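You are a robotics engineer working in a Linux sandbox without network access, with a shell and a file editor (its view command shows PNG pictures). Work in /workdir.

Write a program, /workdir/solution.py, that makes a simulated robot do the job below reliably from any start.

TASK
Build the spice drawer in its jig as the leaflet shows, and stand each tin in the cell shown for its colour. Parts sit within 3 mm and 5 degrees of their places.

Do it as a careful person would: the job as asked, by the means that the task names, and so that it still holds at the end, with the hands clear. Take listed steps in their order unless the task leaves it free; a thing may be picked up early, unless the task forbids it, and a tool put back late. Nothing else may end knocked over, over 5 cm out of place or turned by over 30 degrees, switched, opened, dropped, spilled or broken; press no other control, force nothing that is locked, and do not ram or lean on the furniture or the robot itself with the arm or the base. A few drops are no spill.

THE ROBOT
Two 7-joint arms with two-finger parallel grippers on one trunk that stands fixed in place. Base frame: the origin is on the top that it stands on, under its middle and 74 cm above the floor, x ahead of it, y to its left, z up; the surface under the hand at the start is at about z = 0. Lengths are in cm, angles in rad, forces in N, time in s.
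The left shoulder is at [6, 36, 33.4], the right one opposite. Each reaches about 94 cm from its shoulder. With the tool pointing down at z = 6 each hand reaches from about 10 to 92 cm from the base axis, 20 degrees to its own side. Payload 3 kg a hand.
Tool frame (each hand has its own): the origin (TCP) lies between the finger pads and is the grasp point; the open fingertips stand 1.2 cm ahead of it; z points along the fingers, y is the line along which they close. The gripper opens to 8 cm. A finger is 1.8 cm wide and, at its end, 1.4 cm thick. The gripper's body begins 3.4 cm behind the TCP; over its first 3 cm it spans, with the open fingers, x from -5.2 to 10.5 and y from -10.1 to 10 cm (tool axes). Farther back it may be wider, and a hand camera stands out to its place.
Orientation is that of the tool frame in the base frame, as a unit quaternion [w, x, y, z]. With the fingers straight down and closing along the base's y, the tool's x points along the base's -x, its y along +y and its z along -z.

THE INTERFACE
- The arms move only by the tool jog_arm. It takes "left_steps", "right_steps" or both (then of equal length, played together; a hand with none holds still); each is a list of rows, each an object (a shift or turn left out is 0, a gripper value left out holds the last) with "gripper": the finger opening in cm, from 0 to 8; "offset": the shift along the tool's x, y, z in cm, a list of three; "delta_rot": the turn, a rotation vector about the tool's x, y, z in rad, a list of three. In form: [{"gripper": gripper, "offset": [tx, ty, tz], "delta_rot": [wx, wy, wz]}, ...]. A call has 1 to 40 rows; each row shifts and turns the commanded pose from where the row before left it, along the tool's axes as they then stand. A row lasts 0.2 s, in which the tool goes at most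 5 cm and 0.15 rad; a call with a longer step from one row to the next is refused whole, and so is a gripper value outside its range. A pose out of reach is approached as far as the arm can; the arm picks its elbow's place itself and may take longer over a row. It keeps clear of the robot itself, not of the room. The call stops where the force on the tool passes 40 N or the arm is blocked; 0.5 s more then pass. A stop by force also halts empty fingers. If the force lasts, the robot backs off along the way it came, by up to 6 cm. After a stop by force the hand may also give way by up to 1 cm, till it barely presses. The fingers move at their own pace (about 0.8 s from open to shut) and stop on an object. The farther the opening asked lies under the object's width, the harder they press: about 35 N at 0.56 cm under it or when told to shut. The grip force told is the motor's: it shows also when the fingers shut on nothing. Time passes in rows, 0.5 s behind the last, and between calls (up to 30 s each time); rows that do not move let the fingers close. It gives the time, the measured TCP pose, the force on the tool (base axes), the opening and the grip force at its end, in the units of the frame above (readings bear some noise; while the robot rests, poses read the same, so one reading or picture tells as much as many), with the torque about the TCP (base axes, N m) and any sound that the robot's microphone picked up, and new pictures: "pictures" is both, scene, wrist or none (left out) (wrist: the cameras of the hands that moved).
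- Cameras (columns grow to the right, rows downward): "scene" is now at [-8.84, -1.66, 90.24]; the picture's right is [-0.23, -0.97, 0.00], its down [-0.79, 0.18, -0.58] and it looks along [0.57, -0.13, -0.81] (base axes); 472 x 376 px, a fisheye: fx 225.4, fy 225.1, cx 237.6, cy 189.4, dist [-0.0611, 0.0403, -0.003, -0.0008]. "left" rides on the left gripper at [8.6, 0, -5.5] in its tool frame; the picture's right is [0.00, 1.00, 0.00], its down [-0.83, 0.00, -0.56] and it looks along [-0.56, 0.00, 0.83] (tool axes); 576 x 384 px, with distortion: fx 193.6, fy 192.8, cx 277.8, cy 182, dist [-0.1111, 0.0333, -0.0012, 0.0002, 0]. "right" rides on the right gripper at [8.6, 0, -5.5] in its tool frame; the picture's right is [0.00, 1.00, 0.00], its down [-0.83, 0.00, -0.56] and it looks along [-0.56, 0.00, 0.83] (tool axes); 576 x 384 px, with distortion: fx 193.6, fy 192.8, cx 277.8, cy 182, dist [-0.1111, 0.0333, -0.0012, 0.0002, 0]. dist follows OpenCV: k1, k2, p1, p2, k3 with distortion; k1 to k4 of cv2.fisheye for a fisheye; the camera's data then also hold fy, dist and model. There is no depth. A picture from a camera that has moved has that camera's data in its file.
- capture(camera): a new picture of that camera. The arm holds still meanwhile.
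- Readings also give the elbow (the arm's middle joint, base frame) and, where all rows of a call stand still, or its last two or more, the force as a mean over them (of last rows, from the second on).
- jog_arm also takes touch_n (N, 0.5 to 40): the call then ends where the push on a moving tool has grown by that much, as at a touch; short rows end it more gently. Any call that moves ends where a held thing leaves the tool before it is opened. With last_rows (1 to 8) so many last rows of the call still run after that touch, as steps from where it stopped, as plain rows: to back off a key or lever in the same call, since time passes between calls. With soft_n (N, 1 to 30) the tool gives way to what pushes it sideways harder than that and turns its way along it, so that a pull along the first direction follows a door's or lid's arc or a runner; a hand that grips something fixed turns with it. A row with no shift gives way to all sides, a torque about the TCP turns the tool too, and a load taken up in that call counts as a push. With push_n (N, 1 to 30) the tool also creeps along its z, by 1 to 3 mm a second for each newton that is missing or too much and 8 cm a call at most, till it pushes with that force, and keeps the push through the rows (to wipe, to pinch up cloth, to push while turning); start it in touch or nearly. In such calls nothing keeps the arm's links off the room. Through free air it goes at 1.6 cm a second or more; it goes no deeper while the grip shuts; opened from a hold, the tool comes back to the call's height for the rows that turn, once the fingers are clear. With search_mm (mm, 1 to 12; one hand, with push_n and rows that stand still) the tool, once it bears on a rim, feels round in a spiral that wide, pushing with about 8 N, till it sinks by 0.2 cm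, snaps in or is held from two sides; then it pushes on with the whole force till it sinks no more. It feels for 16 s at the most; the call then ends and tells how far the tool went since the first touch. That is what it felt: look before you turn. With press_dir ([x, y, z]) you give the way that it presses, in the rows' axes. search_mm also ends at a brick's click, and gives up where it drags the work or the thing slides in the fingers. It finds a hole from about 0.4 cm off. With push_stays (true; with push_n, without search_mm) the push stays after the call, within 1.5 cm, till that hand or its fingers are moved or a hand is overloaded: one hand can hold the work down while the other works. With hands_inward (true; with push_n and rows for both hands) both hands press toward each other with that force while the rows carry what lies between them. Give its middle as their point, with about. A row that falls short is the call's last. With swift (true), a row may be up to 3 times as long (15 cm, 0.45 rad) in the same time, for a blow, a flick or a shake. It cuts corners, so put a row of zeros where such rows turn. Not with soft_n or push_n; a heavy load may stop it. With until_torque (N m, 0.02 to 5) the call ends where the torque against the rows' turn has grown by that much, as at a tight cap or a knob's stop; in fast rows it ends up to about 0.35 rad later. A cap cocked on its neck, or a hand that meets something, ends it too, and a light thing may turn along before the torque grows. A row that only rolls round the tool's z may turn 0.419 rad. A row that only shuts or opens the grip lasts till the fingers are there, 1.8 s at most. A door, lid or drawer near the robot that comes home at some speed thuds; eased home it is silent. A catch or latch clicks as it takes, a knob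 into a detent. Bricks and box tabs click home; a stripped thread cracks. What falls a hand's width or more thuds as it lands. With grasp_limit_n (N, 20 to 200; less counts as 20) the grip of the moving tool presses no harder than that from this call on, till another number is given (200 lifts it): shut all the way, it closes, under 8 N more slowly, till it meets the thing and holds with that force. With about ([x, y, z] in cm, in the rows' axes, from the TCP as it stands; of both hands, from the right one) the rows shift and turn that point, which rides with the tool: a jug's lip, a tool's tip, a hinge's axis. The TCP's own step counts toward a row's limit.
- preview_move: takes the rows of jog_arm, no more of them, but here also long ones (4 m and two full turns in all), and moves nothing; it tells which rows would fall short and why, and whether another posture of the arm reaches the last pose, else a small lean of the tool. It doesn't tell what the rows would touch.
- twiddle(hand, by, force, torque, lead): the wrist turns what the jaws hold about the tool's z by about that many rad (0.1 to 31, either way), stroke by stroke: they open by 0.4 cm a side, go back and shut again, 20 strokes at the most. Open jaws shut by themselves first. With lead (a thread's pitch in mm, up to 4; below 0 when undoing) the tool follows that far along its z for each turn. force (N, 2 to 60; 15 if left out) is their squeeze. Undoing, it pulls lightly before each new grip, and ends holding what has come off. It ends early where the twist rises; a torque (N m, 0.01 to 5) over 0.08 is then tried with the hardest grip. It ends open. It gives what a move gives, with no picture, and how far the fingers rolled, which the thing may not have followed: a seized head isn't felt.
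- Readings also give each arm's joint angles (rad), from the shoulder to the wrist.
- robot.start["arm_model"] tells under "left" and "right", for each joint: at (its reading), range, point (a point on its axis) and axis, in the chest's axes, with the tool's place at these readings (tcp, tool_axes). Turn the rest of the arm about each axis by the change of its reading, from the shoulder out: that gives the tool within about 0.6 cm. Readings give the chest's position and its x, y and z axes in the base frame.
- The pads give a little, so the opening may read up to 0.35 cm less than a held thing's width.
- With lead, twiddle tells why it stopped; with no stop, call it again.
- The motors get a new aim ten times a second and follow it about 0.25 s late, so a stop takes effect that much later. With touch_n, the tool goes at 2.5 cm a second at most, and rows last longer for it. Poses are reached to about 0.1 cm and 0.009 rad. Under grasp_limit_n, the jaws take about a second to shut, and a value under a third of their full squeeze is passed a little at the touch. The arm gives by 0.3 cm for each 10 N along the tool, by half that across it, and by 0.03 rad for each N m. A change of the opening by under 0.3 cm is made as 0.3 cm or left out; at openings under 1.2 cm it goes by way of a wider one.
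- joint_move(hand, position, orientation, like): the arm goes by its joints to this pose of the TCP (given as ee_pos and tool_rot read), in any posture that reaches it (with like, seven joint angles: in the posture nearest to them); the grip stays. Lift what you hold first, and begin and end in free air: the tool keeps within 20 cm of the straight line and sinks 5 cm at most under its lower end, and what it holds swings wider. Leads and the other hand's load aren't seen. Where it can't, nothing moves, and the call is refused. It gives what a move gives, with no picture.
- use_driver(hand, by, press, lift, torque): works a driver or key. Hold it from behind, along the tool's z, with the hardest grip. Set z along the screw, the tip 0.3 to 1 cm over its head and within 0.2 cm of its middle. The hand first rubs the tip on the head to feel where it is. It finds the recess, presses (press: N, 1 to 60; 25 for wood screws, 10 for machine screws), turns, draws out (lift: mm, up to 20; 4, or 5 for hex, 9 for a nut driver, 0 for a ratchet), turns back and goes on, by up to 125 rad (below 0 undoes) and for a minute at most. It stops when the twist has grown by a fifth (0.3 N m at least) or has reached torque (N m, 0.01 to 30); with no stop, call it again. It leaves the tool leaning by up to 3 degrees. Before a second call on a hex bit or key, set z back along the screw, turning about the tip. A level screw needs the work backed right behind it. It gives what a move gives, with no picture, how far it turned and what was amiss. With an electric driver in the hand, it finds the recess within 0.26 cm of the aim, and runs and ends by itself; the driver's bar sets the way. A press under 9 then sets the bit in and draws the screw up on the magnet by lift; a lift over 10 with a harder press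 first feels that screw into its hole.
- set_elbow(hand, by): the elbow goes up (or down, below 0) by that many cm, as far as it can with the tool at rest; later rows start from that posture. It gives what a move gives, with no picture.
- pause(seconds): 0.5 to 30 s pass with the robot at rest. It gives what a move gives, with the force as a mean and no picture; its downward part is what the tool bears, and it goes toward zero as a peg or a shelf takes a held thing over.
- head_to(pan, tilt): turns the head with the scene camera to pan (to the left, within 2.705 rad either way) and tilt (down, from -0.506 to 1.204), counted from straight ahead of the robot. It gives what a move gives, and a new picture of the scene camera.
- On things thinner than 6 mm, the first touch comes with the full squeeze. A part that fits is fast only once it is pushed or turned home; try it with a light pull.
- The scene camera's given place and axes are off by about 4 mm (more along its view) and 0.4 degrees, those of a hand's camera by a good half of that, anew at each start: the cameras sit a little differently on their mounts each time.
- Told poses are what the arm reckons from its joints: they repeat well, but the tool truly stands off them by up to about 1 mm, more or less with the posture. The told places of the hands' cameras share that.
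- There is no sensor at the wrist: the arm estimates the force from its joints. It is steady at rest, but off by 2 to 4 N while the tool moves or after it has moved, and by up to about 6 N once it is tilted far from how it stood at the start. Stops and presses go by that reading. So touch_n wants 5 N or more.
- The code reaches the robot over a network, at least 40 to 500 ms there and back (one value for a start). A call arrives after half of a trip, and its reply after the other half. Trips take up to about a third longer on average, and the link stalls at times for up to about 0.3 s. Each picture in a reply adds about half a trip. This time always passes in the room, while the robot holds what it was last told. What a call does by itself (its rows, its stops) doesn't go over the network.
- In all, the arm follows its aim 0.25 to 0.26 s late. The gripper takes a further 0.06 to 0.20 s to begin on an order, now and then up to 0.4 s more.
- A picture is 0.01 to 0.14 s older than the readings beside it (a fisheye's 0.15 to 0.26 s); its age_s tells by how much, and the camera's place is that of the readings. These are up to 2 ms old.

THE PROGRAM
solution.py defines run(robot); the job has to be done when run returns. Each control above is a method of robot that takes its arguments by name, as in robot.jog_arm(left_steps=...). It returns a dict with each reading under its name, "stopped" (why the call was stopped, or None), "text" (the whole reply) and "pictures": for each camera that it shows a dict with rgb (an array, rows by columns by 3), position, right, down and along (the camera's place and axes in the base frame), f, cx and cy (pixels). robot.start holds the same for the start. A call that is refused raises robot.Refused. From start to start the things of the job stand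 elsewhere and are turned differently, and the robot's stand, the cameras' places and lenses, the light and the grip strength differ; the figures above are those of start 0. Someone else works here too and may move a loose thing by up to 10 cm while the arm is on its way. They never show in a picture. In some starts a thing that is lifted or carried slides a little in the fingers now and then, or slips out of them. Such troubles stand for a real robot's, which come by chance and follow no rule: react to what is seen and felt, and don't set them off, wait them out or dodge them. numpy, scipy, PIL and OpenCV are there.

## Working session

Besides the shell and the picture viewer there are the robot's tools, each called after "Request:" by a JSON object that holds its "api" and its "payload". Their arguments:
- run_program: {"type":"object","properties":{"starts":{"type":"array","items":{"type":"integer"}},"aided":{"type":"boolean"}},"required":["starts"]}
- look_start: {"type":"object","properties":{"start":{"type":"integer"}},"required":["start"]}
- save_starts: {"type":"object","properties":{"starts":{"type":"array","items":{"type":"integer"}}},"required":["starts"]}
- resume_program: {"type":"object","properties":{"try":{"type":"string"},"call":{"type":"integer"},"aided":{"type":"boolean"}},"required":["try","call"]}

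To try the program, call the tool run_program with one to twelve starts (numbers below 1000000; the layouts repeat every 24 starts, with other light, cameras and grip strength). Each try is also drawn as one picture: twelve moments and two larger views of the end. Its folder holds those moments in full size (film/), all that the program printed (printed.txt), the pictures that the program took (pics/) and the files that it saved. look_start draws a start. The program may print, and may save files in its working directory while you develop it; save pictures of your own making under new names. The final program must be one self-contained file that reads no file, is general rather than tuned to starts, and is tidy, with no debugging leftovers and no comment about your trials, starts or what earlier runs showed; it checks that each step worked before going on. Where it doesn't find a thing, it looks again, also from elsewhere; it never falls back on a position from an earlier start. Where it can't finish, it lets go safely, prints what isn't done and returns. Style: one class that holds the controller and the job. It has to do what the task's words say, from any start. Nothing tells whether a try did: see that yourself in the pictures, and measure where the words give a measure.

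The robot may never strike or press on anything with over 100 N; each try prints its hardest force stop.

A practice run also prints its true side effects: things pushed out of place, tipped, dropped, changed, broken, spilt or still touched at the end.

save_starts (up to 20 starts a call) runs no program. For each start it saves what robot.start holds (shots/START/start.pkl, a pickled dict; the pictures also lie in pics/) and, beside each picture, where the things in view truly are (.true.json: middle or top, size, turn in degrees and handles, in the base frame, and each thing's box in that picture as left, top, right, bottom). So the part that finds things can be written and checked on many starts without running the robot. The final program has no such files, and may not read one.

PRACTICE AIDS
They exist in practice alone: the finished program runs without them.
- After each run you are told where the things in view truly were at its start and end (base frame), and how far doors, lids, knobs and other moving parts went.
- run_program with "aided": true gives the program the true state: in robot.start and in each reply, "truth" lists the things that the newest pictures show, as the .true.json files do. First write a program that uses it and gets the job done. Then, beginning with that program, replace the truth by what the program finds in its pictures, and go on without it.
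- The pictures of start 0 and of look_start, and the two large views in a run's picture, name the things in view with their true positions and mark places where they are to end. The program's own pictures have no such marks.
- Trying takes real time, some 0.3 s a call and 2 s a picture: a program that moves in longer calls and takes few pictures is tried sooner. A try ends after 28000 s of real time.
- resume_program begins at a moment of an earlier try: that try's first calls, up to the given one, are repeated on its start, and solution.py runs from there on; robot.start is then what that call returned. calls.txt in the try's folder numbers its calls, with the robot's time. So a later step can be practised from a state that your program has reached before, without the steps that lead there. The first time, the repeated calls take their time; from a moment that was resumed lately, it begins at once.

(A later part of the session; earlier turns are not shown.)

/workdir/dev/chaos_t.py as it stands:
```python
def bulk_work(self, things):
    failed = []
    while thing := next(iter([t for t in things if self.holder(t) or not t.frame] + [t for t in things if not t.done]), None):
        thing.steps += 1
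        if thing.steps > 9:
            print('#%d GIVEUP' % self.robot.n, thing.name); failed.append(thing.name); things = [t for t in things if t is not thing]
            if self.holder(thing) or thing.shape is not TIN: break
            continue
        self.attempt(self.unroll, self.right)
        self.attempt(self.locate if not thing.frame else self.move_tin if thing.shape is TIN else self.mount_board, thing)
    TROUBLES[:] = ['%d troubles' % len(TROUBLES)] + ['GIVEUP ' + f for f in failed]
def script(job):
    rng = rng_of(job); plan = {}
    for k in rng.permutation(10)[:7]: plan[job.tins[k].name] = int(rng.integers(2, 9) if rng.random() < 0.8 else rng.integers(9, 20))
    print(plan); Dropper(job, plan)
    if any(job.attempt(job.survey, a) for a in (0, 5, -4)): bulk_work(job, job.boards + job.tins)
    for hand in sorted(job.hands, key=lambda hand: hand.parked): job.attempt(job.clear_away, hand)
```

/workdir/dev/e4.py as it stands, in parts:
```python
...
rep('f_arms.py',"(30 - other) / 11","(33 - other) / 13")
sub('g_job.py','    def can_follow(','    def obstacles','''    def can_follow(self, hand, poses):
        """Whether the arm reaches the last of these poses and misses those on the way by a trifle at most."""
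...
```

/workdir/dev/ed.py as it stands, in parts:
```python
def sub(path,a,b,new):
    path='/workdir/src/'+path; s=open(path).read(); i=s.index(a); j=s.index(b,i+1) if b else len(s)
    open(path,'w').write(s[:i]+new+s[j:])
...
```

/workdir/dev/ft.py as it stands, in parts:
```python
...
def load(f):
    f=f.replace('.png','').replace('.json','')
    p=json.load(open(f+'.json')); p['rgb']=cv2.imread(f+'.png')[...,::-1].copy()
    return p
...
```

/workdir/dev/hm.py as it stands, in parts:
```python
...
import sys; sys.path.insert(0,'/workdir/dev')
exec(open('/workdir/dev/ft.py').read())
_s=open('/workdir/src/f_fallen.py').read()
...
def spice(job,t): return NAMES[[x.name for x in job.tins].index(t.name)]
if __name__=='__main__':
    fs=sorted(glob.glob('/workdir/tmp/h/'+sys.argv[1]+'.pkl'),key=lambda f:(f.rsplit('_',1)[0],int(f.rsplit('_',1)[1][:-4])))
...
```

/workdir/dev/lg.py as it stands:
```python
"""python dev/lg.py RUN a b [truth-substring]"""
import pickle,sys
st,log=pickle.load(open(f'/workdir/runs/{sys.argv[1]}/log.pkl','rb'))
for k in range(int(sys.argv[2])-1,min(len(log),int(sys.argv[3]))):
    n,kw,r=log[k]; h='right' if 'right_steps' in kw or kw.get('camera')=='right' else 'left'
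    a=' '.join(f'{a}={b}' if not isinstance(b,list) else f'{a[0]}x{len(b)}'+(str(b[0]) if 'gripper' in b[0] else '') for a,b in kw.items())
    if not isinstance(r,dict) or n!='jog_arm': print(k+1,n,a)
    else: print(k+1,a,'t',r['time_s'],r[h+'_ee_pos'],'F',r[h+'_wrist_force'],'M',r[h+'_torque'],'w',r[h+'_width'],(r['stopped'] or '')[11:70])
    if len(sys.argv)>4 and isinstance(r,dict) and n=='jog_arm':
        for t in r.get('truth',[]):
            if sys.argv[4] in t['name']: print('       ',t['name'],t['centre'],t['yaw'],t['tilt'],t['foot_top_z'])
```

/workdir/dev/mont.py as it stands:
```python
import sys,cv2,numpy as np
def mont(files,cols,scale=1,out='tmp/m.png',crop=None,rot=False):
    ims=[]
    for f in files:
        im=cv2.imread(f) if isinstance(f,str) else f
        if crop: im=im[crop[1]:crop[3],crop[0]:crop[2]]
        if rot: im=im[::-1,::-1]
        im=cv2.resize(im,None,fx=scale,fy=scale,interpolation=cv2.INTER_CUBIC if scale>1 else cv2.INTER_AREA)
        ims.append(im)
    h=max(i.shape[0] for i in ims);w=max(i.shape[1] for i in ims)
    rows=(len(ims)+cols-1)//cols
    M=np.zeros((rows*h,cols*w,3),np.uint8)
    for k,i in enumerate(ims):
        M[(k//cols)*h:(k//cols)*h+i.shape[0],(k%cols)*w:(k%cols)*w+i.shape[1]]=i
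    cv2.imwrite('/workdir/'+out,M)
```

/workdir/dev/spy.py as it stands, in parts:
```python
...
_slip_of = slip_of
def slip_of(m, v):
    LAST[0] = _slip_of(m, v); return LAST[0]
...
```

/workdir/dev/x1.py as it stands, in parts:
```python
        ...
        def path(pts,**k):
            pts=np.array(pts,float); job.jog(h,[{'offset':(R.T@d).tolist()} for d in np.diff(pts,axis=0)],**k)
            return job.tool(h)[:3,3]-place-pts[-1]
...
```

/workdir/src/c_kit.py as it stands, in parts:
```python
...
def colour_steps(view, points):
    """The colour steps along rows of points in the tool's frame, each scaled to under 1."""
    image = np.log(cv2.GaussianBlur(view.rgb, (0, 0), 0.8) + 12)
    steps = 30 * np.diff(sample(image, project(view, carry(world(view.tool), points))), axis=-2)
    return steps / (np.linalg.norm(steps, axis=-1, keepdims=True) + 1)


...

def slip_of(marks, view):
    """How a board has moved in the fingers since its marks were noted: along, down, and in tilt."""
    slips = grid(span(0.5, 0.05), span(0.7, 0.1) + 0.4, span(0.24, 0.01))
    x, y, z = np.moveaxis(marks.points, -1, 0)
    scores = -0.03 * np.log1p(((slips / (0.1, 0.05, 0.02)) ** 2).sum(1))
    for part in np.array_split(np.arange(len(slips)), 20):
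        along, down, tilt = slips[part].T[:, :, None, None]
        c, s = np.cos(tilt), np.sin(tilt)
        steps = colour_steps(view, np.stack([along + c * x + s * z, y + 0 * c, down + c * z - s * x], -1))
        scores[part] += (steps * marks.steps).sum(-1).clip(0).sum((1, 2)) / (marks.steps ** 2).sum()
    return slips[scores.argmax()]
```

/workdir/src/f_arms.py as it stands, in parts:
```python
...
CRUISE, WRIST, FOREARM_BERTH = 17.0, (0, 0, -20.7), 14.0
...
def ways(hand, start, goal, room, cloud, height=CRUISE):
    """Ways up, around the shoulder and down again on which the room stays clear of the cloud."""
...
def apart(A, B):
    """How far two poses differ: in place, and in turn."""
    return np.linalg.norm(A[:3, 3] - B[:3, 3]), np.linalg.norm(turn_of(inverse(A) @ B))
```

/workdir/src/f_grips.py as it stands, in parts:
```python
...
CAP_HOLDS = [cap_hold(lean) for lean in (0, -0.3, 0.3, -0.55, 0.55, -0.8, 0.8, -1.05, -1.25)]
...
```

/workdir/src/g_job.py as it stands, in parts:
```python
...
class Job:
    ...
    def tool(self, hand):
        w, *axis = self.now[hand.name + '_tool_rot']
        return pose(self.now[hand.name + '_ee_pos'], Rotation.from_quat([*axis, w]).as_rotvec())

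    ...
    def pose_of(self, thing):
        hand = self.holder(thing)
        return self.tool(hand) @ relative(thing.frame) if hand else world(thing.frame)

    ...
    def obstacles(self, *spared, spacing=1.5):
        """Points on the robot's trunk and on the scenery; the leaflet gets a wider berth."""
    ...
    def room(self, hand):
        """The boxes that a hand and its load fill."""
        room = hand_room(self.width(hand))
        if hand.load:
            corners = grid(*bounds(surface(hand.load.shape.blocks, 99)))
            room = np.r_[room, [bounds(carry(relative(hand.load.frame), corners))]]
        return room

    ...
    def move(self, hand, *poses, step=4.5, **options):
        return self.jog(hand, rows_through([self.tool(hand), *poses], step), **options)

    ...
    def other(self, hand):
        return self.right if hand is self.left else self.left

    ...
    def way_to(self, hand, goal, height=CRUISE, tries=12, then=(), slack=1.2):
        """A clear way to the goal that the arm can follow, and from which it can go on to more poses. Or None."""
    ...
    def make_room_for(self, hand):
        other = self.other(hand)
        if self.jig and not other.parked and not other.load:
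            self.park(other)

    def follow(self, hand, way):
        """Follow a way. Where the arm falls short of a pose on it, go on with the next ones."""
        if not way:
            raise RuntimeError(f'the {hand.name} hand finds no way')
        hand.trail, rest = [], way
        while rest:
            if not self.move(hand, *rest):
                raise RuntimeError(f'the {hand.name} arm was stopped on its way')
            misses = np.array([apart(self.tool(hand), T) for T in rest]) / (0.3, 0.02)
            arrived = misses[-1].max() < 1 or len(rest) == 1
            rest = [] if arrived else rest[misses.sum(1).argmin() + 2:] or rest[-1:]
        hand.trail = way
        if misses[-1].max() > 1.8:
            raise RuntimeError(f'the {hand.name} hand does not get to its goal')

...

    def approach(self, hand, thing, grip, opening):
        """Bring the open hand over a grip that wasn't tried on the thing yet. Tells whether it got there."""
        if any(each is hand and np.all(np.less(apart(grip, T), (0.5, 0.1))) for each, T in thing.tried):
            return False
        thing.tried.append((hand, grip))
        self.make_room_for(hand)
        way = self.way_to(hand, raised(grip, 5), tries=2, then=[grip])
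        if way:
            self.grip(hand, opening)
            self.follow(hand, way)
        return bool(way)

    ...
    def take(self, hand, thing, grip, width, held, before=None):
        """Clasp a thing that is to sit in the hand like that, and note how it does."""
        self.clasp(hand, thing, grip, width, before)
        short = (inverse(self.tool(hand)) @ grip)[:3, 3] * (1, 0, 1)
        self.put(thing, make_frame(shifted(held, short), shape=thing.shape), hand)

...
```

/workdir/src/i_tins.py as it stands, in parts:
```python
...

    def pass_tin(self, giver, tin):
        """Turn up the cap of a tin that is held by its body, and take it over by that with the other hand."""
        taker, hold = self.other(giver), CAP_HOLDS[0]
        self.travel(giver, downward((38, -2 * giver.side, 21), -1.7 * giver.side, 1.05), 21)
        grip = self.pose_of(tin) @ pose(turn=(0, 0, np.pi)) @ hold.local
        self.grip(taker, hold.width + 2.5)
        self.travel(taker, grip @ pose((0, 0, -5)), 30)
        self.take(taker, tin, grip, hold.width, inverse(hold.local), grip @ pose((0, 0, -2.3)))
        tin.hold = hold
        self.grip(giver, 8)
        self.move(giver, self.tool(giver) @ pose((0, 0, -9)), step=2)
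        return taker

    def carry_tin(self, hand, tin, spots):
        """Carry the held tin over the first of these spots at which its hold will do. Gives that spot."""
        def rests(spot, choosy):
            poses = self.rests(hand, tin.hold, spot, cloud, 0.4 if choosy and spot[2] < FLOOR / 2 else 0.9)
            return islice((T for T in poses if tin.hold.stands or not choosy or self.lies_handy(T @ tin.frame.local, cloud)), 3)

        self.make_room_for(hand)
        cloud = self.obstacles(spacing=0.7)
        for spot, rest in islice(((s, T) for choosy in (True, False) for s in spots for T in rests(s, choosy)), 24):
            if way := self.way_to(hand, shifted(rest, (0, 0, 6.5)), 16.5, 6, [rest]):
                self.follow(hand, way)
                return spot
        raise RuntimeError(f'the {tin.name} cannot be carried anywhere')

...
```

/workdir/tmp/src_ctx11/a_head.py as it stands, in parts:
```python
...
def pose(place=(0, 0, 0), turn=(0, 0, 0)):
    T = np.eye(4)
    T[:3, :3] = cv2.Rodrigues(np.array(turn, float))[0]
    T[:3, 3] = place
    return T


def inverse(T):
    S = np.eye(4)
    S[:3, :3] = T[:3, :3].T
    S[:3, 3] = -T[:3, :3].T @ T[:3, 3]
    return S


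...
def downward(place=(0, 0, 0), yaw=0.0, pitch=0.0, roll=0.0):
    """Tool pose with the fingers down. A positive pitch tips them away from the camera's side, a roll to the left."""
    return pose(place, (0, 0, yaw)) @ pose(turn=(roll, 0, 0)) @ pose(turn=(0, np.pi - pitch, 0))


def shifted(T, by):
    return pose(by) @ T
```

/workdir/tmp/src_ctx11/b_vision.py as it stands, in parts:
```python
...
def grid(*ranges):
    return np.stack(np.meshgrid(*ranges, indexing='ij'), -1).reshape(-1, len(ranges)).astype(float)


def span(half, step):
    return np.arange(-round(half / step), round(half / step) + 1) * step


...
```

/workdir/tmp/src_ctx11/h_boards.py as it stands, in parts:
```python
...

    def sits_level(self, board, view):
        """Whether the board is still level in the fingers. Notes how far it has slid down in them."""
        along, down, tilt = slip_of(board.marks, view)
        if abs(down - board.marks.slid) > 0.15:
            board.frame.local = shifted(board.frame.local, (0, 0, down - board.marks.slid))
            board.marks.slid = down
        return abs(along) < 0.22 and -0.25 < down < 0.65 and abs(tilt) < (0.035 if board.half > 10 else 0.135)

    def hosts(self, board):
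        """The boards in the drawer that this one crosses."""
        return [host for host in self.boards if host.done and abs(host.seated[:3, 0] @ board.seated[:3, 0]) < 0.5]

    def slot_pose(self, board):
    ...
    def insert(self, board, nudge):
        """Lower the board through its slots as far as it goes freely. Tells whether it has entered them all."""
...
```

```bash
cd /workdir && awk '/#83[0-9]|#84[0-9]|#85[0-3]/' runs/040_start74/trace.txt | cut -c1-190 | head -20; python dev/lg.py 040_start74 836 846 | cut -c1-170; echo -----; awk '/#75[0-9]|#76[0-9]/' runs/040_start76/trace.txt | cut -c1-190 | head; python - <<'EOF'
import pickle,numpy as np
for run,ks,h in (('040_start74',(837,842,843,845),'right'),('040_start76',(733,738,742,743,744,745,753,756,757,758,759,760),'right')):
    st,log=pickle.load(open(f'runs/{run}/log.pkl','rb'))
    for k in ks:
        r=log[k-1][2]
        if 'right_ee_pos' in r: print(k,list(log[k-1][1])[0],r[h+'_ee_pos'],r[h+'_joint angles'])
EOF
```

```text
  #831 tin left [38.56  0.9   0.84] moved [ 0.12 -0.04] merit 0.61 inJ [ 0.1  -0.05] T short d [40.8, -2.0, 2.6] y0.0 t0 [0.8, 4.4]
#835 PLAN tin for cell 10 [ 18.31 -28.8   -0.  ] left [65.96 -1.38  6.88  1.56 -0.8   0.  ] open 5.6 strain 0.44 1
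  #836 tin left [ 18.47 -28.74  -0.  ] moved [0.16 0.06] merit 0.69 inJ  T drawer  [39.7, -8.3, 3.4] y0.0 t180 [0.8, 6.0]
  #839 took left w 3.7 tool in thing [  -0.04    0.      6.94   -0.   -234.16   -0.  ]
  #840 preview row 3: the arm would meet the other arm; short by 1.0 cm and 0.0 rad; 
  #841 preview row 2: the arm would meet the other arm; short by 4.5 cm and 0.0 rad; 
  #842 preview row 2: the arm would meet the other arm; short by 1.0 cm and 0.0 rad; 
#843 DROP tin for cell 10 [ 18.51 -28.77  16.48]
#845 TROUBLE not dropped merit 0.69
  #846 preview row 1: the arm would meet the other arm; short by 2.6 cm and 0.0 rad; 
  #847 preview row 1: the arm would meet the other arm; short by 5.3 cm and 0.0 rad; 
  #848 preview row 1: the arm would meet the other arm; short by 5.3 cm and 0.0 rad; 
  #849 preview row 1: the arm would meet the other arm; short by 2.6 cm and 0.0 rad; 
  #850 preview row 1: the arm would meet the other arm; short by 7.7 cm and 0.0 rad; 
  #851 preview row 1: the arm would meet the other arm; short by 3.8 cm and 0.0 rad; 
  #852 preview row 1: the arm would meet the other arm; short by 2.6 cm and 0.0 rad; 
  #853 preview row 1: the arm would meet the other arm; short by 2.6 cm and 0.0 rad; 
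836 capture camera=left
837 lx6 touch_n=10 t 1458.3 [18.51, -28.73, 9.17] F [-1.2, -0.5, -1.3] M [0.52, -0.12, -0.2] w 5.59 
838 lx5 touch_n=10 t 1460.1 [18.4, -28.74, 6.93] F [-1.2, -1.4, -1.5] M [0.41, -0.07, -0.16] w 5.59 
839 lx1{'gripper': 0.0} t 1462.0 [18.43, -28.74, 6.94] F [-1.1, -1.4, -1.0] M [0.4, -0.09, -0.15] w 3.7 
840 preview_move lx30
841 preview_move lx22
842 preview_move lx23
843 lx20 t 1464.1 [18.51, -28.77, 16.48] F [-2.5, -0.8, -3.1] M [0.31, -0.07, -0.17] w 3.7 
844 pause seconds=1
845 lx1{'gripper': 0.0} t 1466.8 [18.49, -28.78, 16.45] F [-2.5, -0.8, -3.0] M [0.31, -0.07, -0.18] w 3.7 
846 preview_move lx22
-----
  #750 STOP stopped in row 7 (left hand): the force on the tool changed by as much as was asked; the commanded pose now li [38.41, 13.05, 7.69] [0.4, 0.1, 1.2]
  #753 tin left [38.39 13.07  0.9 ] moved [0.01 0.05] merit 0.60 inJ [0.   0.03] T salt ti [38.2, 13.1, 4.3] y-160.0 t0 [0.8, 7.7]
#756 PLAN tin for cell 8 [ 15.46 -15.37  -0.  ] left [52.25 -1.39  6.81 -0.53  0.3  -0.  ] open 5.6 strain 0.32 1
  #757 tin left [ 15.68 -15.45   0.04] moved [ 0.22 -0.08] merit 0.68 inJ  T drawer  [39.5, -8.3, 3.4] y0.0 t180 [0.8, 6.0]
  #760 took left w 3.72 tool in thing [  0.02   0.     6.84   0.   284.16   0.  ]
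  #761 preview row 4: the arm would meet the other arm; short by 2.2 cm and 0.0 rad; 
  #762 preview row 4: the arm would meet the other arm; short by 2.2 cm and 0.0 rad; 
  #763 preview row 4: the arm would meet the other arm; short by 2.2 cm and 0.0 rad; 
  #764 preview row 4: the arm would meet the other arm; short by 2.2 cm and 0.0 rad; 
  #765 preview row 4: the arm would meet the other arm; short by 2.8 cm and 0.0 rad; 
837 left_steps [30.14, -62.11, 34.83] [1.424, 0.869, -2.388, 2.581, 0.569, 1.318, -0.831]
843 left_steps [30.15, -62.1, 34.83] [1.424, 0.869, -2.388, 2.581, 0.569, 1.318, -0.831]
845 left_steps [30.14, -62.11, 34.83] [1.424, 0.869, -2.388, 2.581, 0.569, 1.318, -0.831]
733 right_steps [42.86, -6.73, 21.0] [-0.686, -0.728, 1.408, 2.7, 2.112, 0.84, -1.902]
738 left_steps [37.92, 2.03, 21.04] [-0.923, -0.555, 1.55, 2.581, 1.922, 1.33, -2.356]
742 right_steps [38.9, -5.75, 25.48] [-0.799, -0.592, 1.196, 2.672, 1.712, 1.473, -2.339]
744 right_steps [30.12, -61.87, 35.09] [-1.843, -0.976, 0.827, 2.566, 0.667, 1.407, -0.925]
756 left_steps [30.1, -61.88, 35.09] [-1.841, -0.974, 0.826, 2.566, 0.665, 1.405, -0.925]
758 left_steps [30.1, -61.88, 35.09] [-1.841, -0.974, 0.826, 2.566, 0.665, 1.405, -0.925]
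759 left_steps [30.1, -61.88, 35.09] [-1.841, -0.974, 0.826, 2.566, 0.665, 1.405, -0.925]
760 left_steps [30.1, -61.88, 35.09] [-1.841, -0.974, 0.826, 2.566, 0.665, 1.405, -0.925]
```

```bash
cd /workdir && python - <<'EOF'
import pickle,numpy as np,glob
for run in ['031_start62','031_start68','031_start69','030_start50','040_start74','040_start76','040_start81','040_start83']:
    try: st,log=pickle.load(open(f'runs/{run}/log.pkl','rb'))
    except Exception as e: print(e); continue
    for h,s in (('left',1),('right',-1)):
        out=[]
        for k,(n,kw,r) in enumerate(log):
            if isinstance(r,dict) and h+'_steps' in kw and n=='jog_arm' and len(kw[h+'_steps'])>1 and np.linalg.norm(np.subtract(r[h+'_ee_pos'],(30,62*s,35)))<1:
                q=r[h+'_joint angles']; e=r[h+'_elbow']; out.append('%.1f/%.1f(%d,%d)'%(q[0],q[2],e[0],e[1]*s))
        print(run,h,'start',np.round(st[h+'_joint angles'],1)[[0,2]],*out)
EOF
cat tmp/o0 tmp/o1 | wc -l
```

```text
031_start62 left start [0. 0.] -0.4/-0.4(-7,33) -0.4/-0.4(-7,33) 0.2/-0.8(-15,46) -0.2/-0.5(-10,36) -0.4/-0.4(-7,32)
031_start62 right start [0.2 0.1] -0.4/-0.4(-8,34) -0.3/-0.5(-9,35) -0.3/-0.5(-9,35) -0.0/-0.7(-12,40) 0.1/-0.8(-14,44) 0.1/-0.8(-14,44)
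031_start68 left start [-0.1  0. ] -0.5/-0.3(-6,31) -0.5/-0.3(-6,31) -0.3/-0.4(-8,34) 0.1/-0.8(-14,44) 0.1/-0.8(-14,44) -0.0/-0.7(-12,40)
031_start68 right start [0.5 0.1] -0.2/-0.5(-10,36) -0.1/-0.6(-11,38) -0.2/-0.6(-10,37) -0.1/-0.6(-11,38) -0.1/-0.6(-11,38) 0.0/-0.7(-13,41)
031_start69 left start [-0.1  0. ] -0.5/-0.3(-6,32) -0.5/-0.3(-6,32) 0.1/-0.8(-14,43) 0.1/-0.8(-14,44) 0.1/-0.8(-14,44)
031_start69 right start [0.4 0.1] -0.3/-0.4(-8,34) -0.2/-0.5(-9,36) -0.3/-0.5(-9,35) -0.6/-0.2(-4,29) -1.0/0.1(0,25)
[Errno 2] No such file or directory: 'runs/030_start50/log.pkl'
040_start74 left start [-0.2 -0. ] -0.5/-0.3(-6,31) -0.5/-0.2(-5,31) 1.6/-2.5(9,18) -1.1/0.2(1,24) -2.7/2.2(-16,53) -2.6/2.2(-16,55) -2.6/2.2(-16,55) -2.7/2.2(-16,55)
040_start74 right start [0.6 0.1] -0.3/-0.5(-9,35) -0.2/-0.6(-11,37) -0.2/-0.5(-10,37) -0.2/-0.5(-10,36) 1.4/-2.4(14,16) 1.6/-2.5(10,18) 1.3/-2.3(18,15) 1.4/-2.4(14,16)
040_start76 left start [-0.3  0. ] -0.6/-0.2(-5,30) -0.6/-0.2(-5,30) 0.1/-0.8(-14,43) 0.5/-0.9(-16,55) 0.4/-0.9(-16,52) 0.3/-0.9(-16,50) 0.0/-0.7(-13,41)
040_start76 right start [0.6 0.1] -0.2/-0.5(-10,36) -0.1/-0.6(-11,38) -0.2/-0.6(-11,37) -0.8/-0.0(-2,27) -2.7/2.2(-16,55) -1.3/0.4(5,21) -1.8/0.8(18,15)
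040_start81 left start [-0.1 -0. ] -0.5/-0.3(-6,32) -0.5/-0.3(-6,32) 0.3/-0.9(-15,48) -1.1/0.3(2,23) -0.8/-0.0(-2,27) -0.4/-0.4(-8,33) -1.4/0.5(8,20) -0.3/-0.5(-9,35)
040_start81 right start [0.4 0.1] -0.3/-0.5(-9,35) -0.2/-0.5(-10,36) -0.2/-0.5(-10,36) -0.2/-0.5(-10,36) 1.4/-2.4(15,16) 1.4/-2.4(14,16) 1.4/-2.4(15,16) 1.4/-2.4(14,16) 0.2/-0.9(-15,47)
040_start83 left start [-0.5  0. ] -0.7/-0.1(-3,28) -0.7/-0.1(-3,28) -1.2/0.3(3,22) -2.7/2.2(-16,54) -2.7/2.2(-16,54) -2.7/2.2(-16,55) -2.5/2.2(-14,60) -2.5/2.2(-15,59) -2.6/2.2(-16,57)
040_start83 right start [0.7 0.1] -0.2/-0.5(-10,36) -0.1/-0.6(-11,38) -0.2/-0.5(-10,37) -0.2/-0.6(-11,37) -0.1/-0.6(-11,38) -0.1/-0.6(-11,38) 1.2/-2.3(20,15) 1.4/-2.4(15,16) 1.2/-2.3(20,15) 1.6/-2.5(10,18)
2
```

```bash
cd /workdir/dev && python - <<'EOF'
from ed import *
sub('g_job.py','    def follow(self, hand, way):','    def approach(','''    def pursue(self, hand, way):
        """Go along a way; where the arm falls short of a pose, on with the next ones. Tells whether it got there."""
        hand.trail, rest = [], way
        while rest:
            if not self.move(hand, *rest):
                raise RuntimeError(f'the {hand.name} arm was stopped on its way')
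            misses = np.array([apart(self.tool(hand), T) for T in rest]) / (0.3, 0.02)
            arrived = misses[-1].max() < 1 or len(rest) == 1
            rest = [] if arrived else rest[misses.sum(1).argmin() + 2:] or rest[-1:]
        hand.trail = way
        return misses[-1].max() < 1.8

    def follow(self, hand, way):
        if not way:
            raise RuntimeError(f'the {hand.name} hand finds no way')
        if not self.pursue(hand, way):
            raise RuntimeError(f'the {hand.name} hand does not get to its goal')

    def travel(self, hand, goal, height=CRUISE):
        self.make_room_for(hand)
        self.follow(hand, self.way_to(hand, goal, height))

    def unwind(self, hand, goal):
        """Raise a hand well over everything, and bring it to a goal by the arm's joints, in its first posture."""
        self.move(hand, *next(ways(hand, self.tool(hand), goal, self.room(hand), self.obstacles(), goal[2, 3]), []))
        if self.tool(hand)[2, 3] < 25:
            raise RuntimeError(f'the {hand.name} hand cannot get away')
        turn = np.roll(Rotation.from_matrix(goal[:3, :3]).as_quat(), 1)
        self.now = self.robot.joint_move(hand=hand.name, position=goal[:3, 3].tolist(), orientation=turn.tolist(),
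                                         like=hand.posture)
        hand.trail = []
        if self.now['stopped']:
            raise RuntimeError(f'the {hand.name} arm was stopped on its way')

    def park(self, hand):
        """Move a hand out to its own side, with the upper arm untwisted."""
        if hand.parked:
            return
        goal, height = downward((30, 62 * hand.side, 35), 0.5 * hand.side), CRUISE if self.page else 33
        way = self.way_to(hand, goal, height) or self.way_to(hand, goal, height, slack=8)
        arrived = way and self.pursue(hand, way)
        joints = self.now[hand.name + '_joint angles']
        if not arrived or abs(joints[0] - joints[2]) > 1.6:
            self.unwind(hand, shifted(goal, (0, 0, 7)))
        hand.parked = True

''')
sub('i_tins.py','    def pass_tin(','    def carry_tin(','''    def pass_tin(self, giver, tin):
        """Turn up the cap of a tin that is held by its body, and take it over by that with the other hand."""
        taker, hold, side = self.other(giver), CAP_HOLDS[0], giver.side
        upright, tipped = downward((42, 19 * side, 22), -1.7 * side), downward((38, -2 * side, 21), -1.7 * side, 1.05)
        self.travel(giver, upright)
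        self.follow(giver, [tipped])
        grip = self.pose_of(tin) @ pose(turn=(0, 0, np.pi)) @ hold.local
        self.grip(taker, hold.width + 2.5)
        self.travel(taker, grip @ pose((0, 0, -5)), 30)
        self.take(taker, tin, grip, hold.width, inverse(hold.local), grip @ pose((0, 0, -2.3)))
        tin.hold = hold
        self.grip(giver, 8)
        self.move(giver, tipped @ pose((0, 0, -9)), upright, step=3)
        return taker

''')
EOF
cd /workdir; cat tmp/o0 tmp/o1; cat dev/fk.py | head -40
```

```text
030_start58 53
030_start49 49
import numpy as np
from scipy.spatial.transform import Rotation as R
def fk(st,h,q):
    m=st['arm_model'][h]; P=np.array(m['point'],float); A=np.array(m['axis'],float); tcp=np.array(m['tcp'],float); d=np.array(q)-m['at']
    for k in range(7):
        r=R.from_rotvec(A[k]*d[k]); P[k+1:]=P[k]+r.apply(P[k+1:]-P[k]) if k<6 else P[k+1:]; tcp=P[k]+r.apply(tcp-P[k])
        if k<6: A[k+1:]=r.apply(A[k+1:])
    return P+st['chest position'],A,tcp+st['chest position']
```

```bash
cd /workdir; sleep 570; cat tmp/o0 tmp/o1 | wc -l
```

```text
20
```

```bash
cd /workdir; sleep 575; cat tmp/o0 tmp/o1 | wc -l
```

```text
36
```

```bash
cd /workdir; export OMP_NUM_THREADS=1 OPENBLAS_NUM_THREADS=1; cat > dev/sl.py <<'EOF'
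exec(open('/workdir/dev/ft.py').read())
def dec(v):
    import copy; w=copy.copy(v); w.rgb=cv2.imdecode(v.rgb,1).astype(np.float32); return w
SL = grid(span(0.5, 0.05), span(0.7, 0.1) + 0.4, span(0.24, 0.01))
def tables(points, v0, v):
    ref=colour_steps(v0,points); x, y, z = np.moveaxis(points, -1, 0); out=[]
    for part in np.array_split(np.arange(len(SL)), 20):
        along, down, tilt = SL[part].T[:, :, None, None]
        c, s = np.cos(tilt), np.sin(tilt)
        steps = colour_steps(v, np.stack([along + c * x + s * z, y + 0 * c, down + c * z - s * x], -1))
        d=(steps * ref).sum(-1); m=np.linalg.norm(steps,axis=-1)*np.linalg.norm(ref,axis=-1)
        out.append(np.c_[d.clip(0).sum((1,2)),(-d).clip(0).sum((1,2)),m.sum((1,2))]/(ref**2).sum())
    return np.concatenate(out).astype(np.float32)
if __name__=='__main__':
  for f in sorted(glob.glob('/workdir/tmp/sl/0*.pkl'))[int(sys.argv[1])::2]:
    R=[]
    for n,first,points,v,r,truth in pickle.load(open(f,'rb')):
        R.append((n,first[0],first[2],first[3],r,tables(points,dec(first[1]),dec(v))))
    pickle.dump(R,open(f.replace('/sl/0','/sl/T0'),'wb'))
EOF
(nohup python dev/sl.py 0 > tmp/o0 2>&1 &); timeout 560 python dev/sl.py 1; cat tmp/o0; ls tmp/sl/T* | wc -l
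```

```text
19
```

```bash
cd /workdir; ps aux | grep "sl.py" | grep -v grep | wc -l; ls tmp/sl/T* | wc -l; ls tmp/sl/0* | wc -l; grep -n "def pursue\|def unwind\|upright, tipped" src/*.py
```

```text
0
28
36
src/g_job.py:161:    def pursue(self, hand, way):
src/g_job.py:183:    def unwind(self, hand, goal):
src/i_tins.py:108:        upright, tipped = downward((42, 19 * side, 22), -1.7 * side), downward((38, -2 * side, 21), -1.7 * side, 1.05)
```

```bash
cd /workdir; export OMP_NUM_THREADS=1 OPENBLAS_NUM_THREADS=1; python - <<'EOF'
s=open('dev/sl.py').read()
s=s.replace("for f in sorted(glob.glob('/workdir/tmp/sl/0*.pkl'))[int(sys.argv[1])::2]:","for f in [f for f in sorted(glob.glob('/workdir/tmp/sl/0*.pkl')) if not os.path.exists(f.replace('/sl/0','/sl/T0'))][int(sys.argv[1])::2]:")
open('dev/sl.py','w').write(s)
EOF
(nohup python dev/sl.py 0 > tmp/o0 2>&1 &); python dev/sl.py 1; sleep 30; ls tmp/sl/T* | wc -l
cat > dev/sl2.py <<'EOF'
__name__='lib'
exec(open('/workdir/dev/sl.py').read())
D=[(os.path.basename(f)[1:-4],*r) for f in sorted(glob.glob('/workdir/tmp/sl/T*.pkl')) for r in pickle.load(open(f,'rb'))]
prior=-0.03 * np.log1p(((SL / (0.1, 0.05, 0.02)) ** 2).sum(1))
def level(s,half): return bool(abs(s[0]) < 0.22 and -0.25 < s[1] < 0.65 and abs(s[2]) < (0.035 if half > 10 else 0.135))
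V={'old':(1,0,0),'neg.5':(1,.5,0),'neg.8':(1,.8,0),'abs':(1,1,0)}
print(len(D))
for run_,n,n0,name,half,r,tab in D:
    E={k:SL[(tab@w+prior).argmax()] for k,w in V.items()}; L=[level(e,half) for e in E.values()]
    if not all(L): print(run_,n0,n,name[:9],*['%s%s'%('' if l else '!',np.round(e,2).tolist()) for e,l in zip(E.values(),L)])
for k,w in V.items():
    E=np.array([SL[(d[-1]@w+prior).argmax()] for d in D]); print(k,'nonzero',(np.abs(E)>(.06,.06,.015)).any(1).sum(),'up',(E[:,1]<-.05).sum())
EOF
python dev/sl2.py | sed 's/, /,/g' | cut -c1-150
```

```text
36
1798
030_start58 327 343 short div [0.1,0.0,-0.01] [0.05,0.0,-0.01] [0.05,0.0,-0.01] ![0.2,-0.2,0.24]
030_start62 201 211 short div [0.0,0.0,0.0] [0.0,0.0,0.0] [0.0,0.0,0.0] ![0.35,-0.2,0.24]
030_start63 266 272 short div ![-0.1,-0.2,0.24] [0.0,0.0,0.0] [0.0,0.0,0.0] [0.0,0.0,0.0]
030_start66 212 216 short div [0.0,0.0,0.0] [0.0,0.0,0.0] [0.0,0.0,0.0] ![0.05,-0.3,0.24]
030_start66 212 218 short div [0.0,0.0,0.0] [0.0,0.0,0.0] [0.0,0.0,0.0] ![-0.05,-0.3,0.24]
030_start66 212 222 short div [0.0,0.0,0.0] [0.0,0.0,0.0] [0.0,0.0,0.0] ![-0.05,-0.3,0.24]
030_start66 212 224 short div [0.0,0.0,0.0] [0.0,0.0,0.0] [0.0,0.0,0.0] ![0.1,-0.3,0.24]
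030_start66 241 245 short div ![-0.1,-0.1,0.24] [0.0,0.0,0.0] [0.0,0.0,0.0] [0.0,0.0,0.0]
030_start66 279 285 short div ![-0.2,-0.2,0.24] [0.0,0.0,0.0] [0.0,0.0,0.0] [0.0,0.0,0.0]
030_start66 394 398 short div [-0.15,-0.2,-0.02] [0.0,0.0,0.01] [0.0,0.0,-0.01] ![-0.05,-0.3,0.24]
030_start66 394 402 short div [0.0,0.0,0.0] [0.0,0.0,0.0] [0.0,0.0,0.0] ![-0.05,-0.3,0.24]
030_start66 394 408 short div [-0.15,0.0,0.02] [0.0,0.0,0.0] [0.0,0.0,0.0] ![0.05,-0.3,0.24]
030_start69 185 191 front lon ![0.05,1.0,0.01] ![0.2,-0.1,-0.24] [0.0,0.0,0.0] [0.0,0.0,0.0]
031_start62 196 204 rear long ![0.3,0.2,0.02] [0.1,0.3,0.01] [0.1,0.0,-0.03] [0.1,0.0,-0.03]
031_start62 281 287 short div [-0.15,0.0,0.01] [0.0,0.0,0.0] [0.0,0.0,0.0] ![0.0,-0.3,0.2]
031_start62 281 289 short div [0.0,0.0,0.0] [0.0,0.0,0.0] [0.0,0.0,0.0] ![0.35,-0.3,0.21]
031_start62 348 354 short div [-0.1,0.0,0.01] [-0.1,0.0,0.01] [-0.1,0.0,0.01] ![0.25,-0.2,0.21]
031_start62 348 356 short div [-0.1,0.0,0.01] [-0.1,0.0,0.01] [0.0,0.0,-0.01] ![0.15,-0.3,0.22]
031_start62 348 360 short div ![-0.15,-0.3,-0.02] [0.0,0.0,0.0] [0.0,0.0,0.0] [0.0,0.0,0.0]
031_start62 393 397 short div [0.0,0.0,0.0] [0.0,0.0,0.0] ![0.15,-0.3,0.24] ![0.15,-0.3,0.24]
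031_start62 393 407 short div [-0.1,0.0,-0.01] [-0.1,0.0,-0.01] [0.0,0.0,0.0] ![0.0,0.0,0.19]
032_start75 299 313 short div [0.0,0.0,0.0] [0.0,0.0,0.0] [0.0,0.0,0.0] ![-0.1,-0.3,0.08]
032_start76 136 142 back ![0.4,0.9,0.04] ![0.5,-0.2,-0.21] ![0.5,-0.2,-0.21] ![0.5,-0.2,-0.21]
032_start77 241 247 short div [0.0,0.0,-0.04] [0.0,0.0,-0.04] [0.0,0.0,-0.04] ![-0.05,-0.3,0.24]
032_start80 316 324 short div [-0.1,0.0,0.02] [0.05,0.0,0.0] [0.05,0.0,0.0] ![0.3,-0.3,0.22]
040_start74 241 249 short div [-0.1,0.0,-0.03] ![0.15,-0.3,0.24] ![0.3,-0.3,0.24] ![0.3,-0.3,0.24]
040_start77 241 257 front lon ![0.0,0.1,-0.15] ![0.05,0.0,-0.14] ![0.05,0.0,-0.14] [-0.05,0.0,-0.01]
040_start82 132 138 back ![0.3,-0.2,0.03] [0.0,0.0,0.0] [0.0,0.0,0.0] [0.0,0.0,0.0]
040_start82 165 173 back ![0.25,-0.2,0.02] [0.0,0.0,0.0] [0.0,0.0,0.0] [0.0,0.0,0.0]
040_start82 200 206 back ![0.3,-0.2,0.02] [0.0,0.0,0.0] [0.0,0.0,0.0] [0.0,0.0,0.0]
040_start82 233 241 back ![0.25,-0.2,0.02] [0.0,0.0,0.01] [0.0,0.0,0.01] [0.0,0.0,0.01]
040_start82 268 274 back ![0.3,-0.2,0.02] [0.0,0.0,0.0] [0.0,0.0,0.0] [0.0,0.0,0.0]
040_start83 227 233 front lon ![0.25,0.0,0.01] [0.15,0.1,0.01] [0.15,0.0,-0.01] [0.15,0.0,-0.01]
old nonzero 367 up 37
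neg.5 nonzero 64 up 5
neg.8 nonzero 26 up 3
abs nonzero 41 up 19
```

```bash
cd /workdir; export OMP_NUM_THREADS=1 OPENBLAS_NUM_THREADS=1; python - <<'EOF'
import sys,pickle,cv2,numpy as np; sys.path.insert(0,'dev')
from mont import mont
rows=[[],[]]
for run,a,b in (('030_start69',185,191),('032_start76',136,142),('031_start62',196,204),('040_start83',227,233),('040_start77',241,257),('040_start74',241,249)):
    st,log=pickle.load(open(f'runs/{run}/log.pkl','rb'))
    for i,k in enumerate((a,b)):
        im=np.ascontiguousarray(cv2.imdecode(log[k-1][2]['pictures']['left']['rgb'],1)[::-1,::-1,::-1][30:,235:365])
        cv2.putText(im,run[1:3]+'_'+run[-2:]+' %d'%k,(2,14),0,.45,(0,255,255),1); rows[0].append(im)
mont(rows[0],12,1.25)
EOF
```

```text
(no output)
```

View /workdir/tmp/m.png

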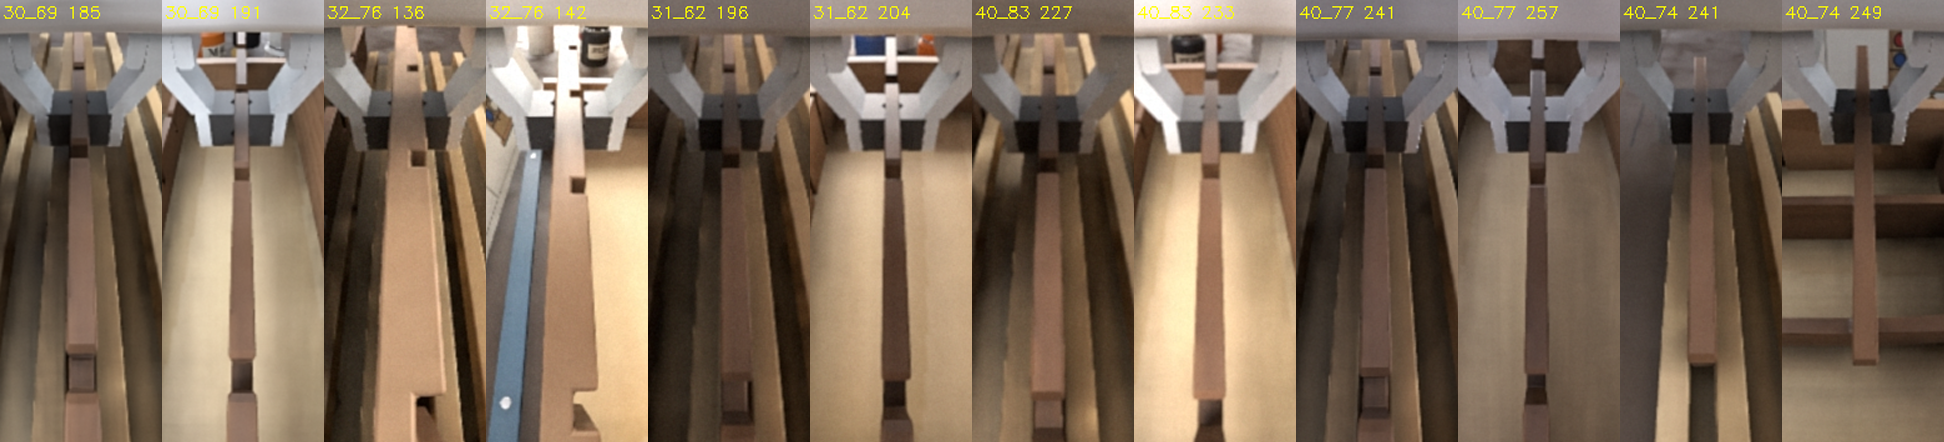

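```bash
cd /workdir; export OMP_NUM_THREADS=1 OPENBLAS_NUM_THREADS=1; sed -i "s/^V=.*/V={'old':(1,0,0),'n.25':(1,.25,0),'n.35':(1,.35,0),'n.45':(1,.45,0)}/; s/^def level/prior=prior+0.4*SL[:,1].clip(None,0)\ndef level/" dev/sl2.py; python dev/sl2.py | sed 's/, /,/g' | cut -c1-150
```

```text
1798
030_start69 185 191 front lon ![0.05,1.0,0.01] ![0.05,1.0,0.01] ![0.15,0.3,-0.16] ![0.15,0.3,-0.16]
031_start62 196 204 rear long ![0.3,0.2,0.02] [0.1,0.3,0.01] [0.1,0.3,0.01] [0.1,0.3,0.01]
032_start76 136 142 back ![0.4,0.9,0.04] ![0.4,0.9,0.04] ![0.4,0.9,0.05] ![0.45,0.1,-0.15]
040_start77 241 257 front lon ![0.0,0.1,-0.15] ![0.0,0.1,-0.15] ![0.0,0.1,-0.15] ![0.05,0.0,-0.14]
040_start83 227 233 front lon ![0.25,0.0,0.01] ![0.25,0.0,0.01] ![0.25,0.0,0.01] [0.15,0.1,0.01]
old nonzero 344 up 0
n.25 nonzero 184 up 0
n.35 nonzero 128 up 0
n.45 nonzero 78 up 0
```

```bash
cd /workdir/dev && python - <<'EOF'
from ed import *
sub('c_kit.py','def slip_of(','',  '''def slip_of(marks, view):
    """How a board has moved in the fingers since its marks were noted: along, down, and in tilt.

    What shows behind a notch changes, so a step may have turned round. A board seldom moves up."""
    slips = grid(span(0.5, 0.05), span(0.7, 0.1) + 0.4, span(0.24, 0.01))
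    x, y, z = np.moveaxis(marks.points, -1, 0)
    scores = 0.4 * slips[:, 1].clip(None, 0) - 0.03 * np.log1p(((slips / (0.1, 0.05, 0.02)) ** 2).sum(1))
    for part in np.array_split(np.arange(len(slips)), 20):
        along, down, tilt = slips[part].T[:, :, None, None]
        c, s = np.cos(tilt), np.sin(tilt)
        steps = colour_steps(view, np.stack([along + c * x + s * z, y + 0 * c, down + c * z - s * x], -1))
        likeness = (steps * marks.steps).sum(-1)
        scores[part] += np.maximum(likeness, -0.3 * likeness).sum((1, 2)) / (marks.steps ** 2).sum()
    return slips[scores.argmax()]
''')
sub('h_boards.py','    def sits_level(','    def hosts(','''    def sits_level(self, board, view):
        """Whether the board is still level in the fingers. Notes how far it has slid down in them. On every fourth
        try the picture isn't asked, and touch alone decides."""
        if board.tries % 4 == 0:
            return True
        along, down, tilt = slip_of(board.marks, view)
        if abs(down - board.marks.slid) > 0.15:
            board.frame.local = shifted(board.frame.local, (0, 0, down - board.marks.slid))
            board.marks.slid = down
        return abs(along) < 0.22 and -0.25 < down < 0.65 and abs(tilt) < (0.035 if board.half > 10 else 0.135)

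''')
EOF
cd /workdir && ./mk.sh dev/spy.py dev/drops.py dev/chaos_t.py
```

```text
(no output)
```

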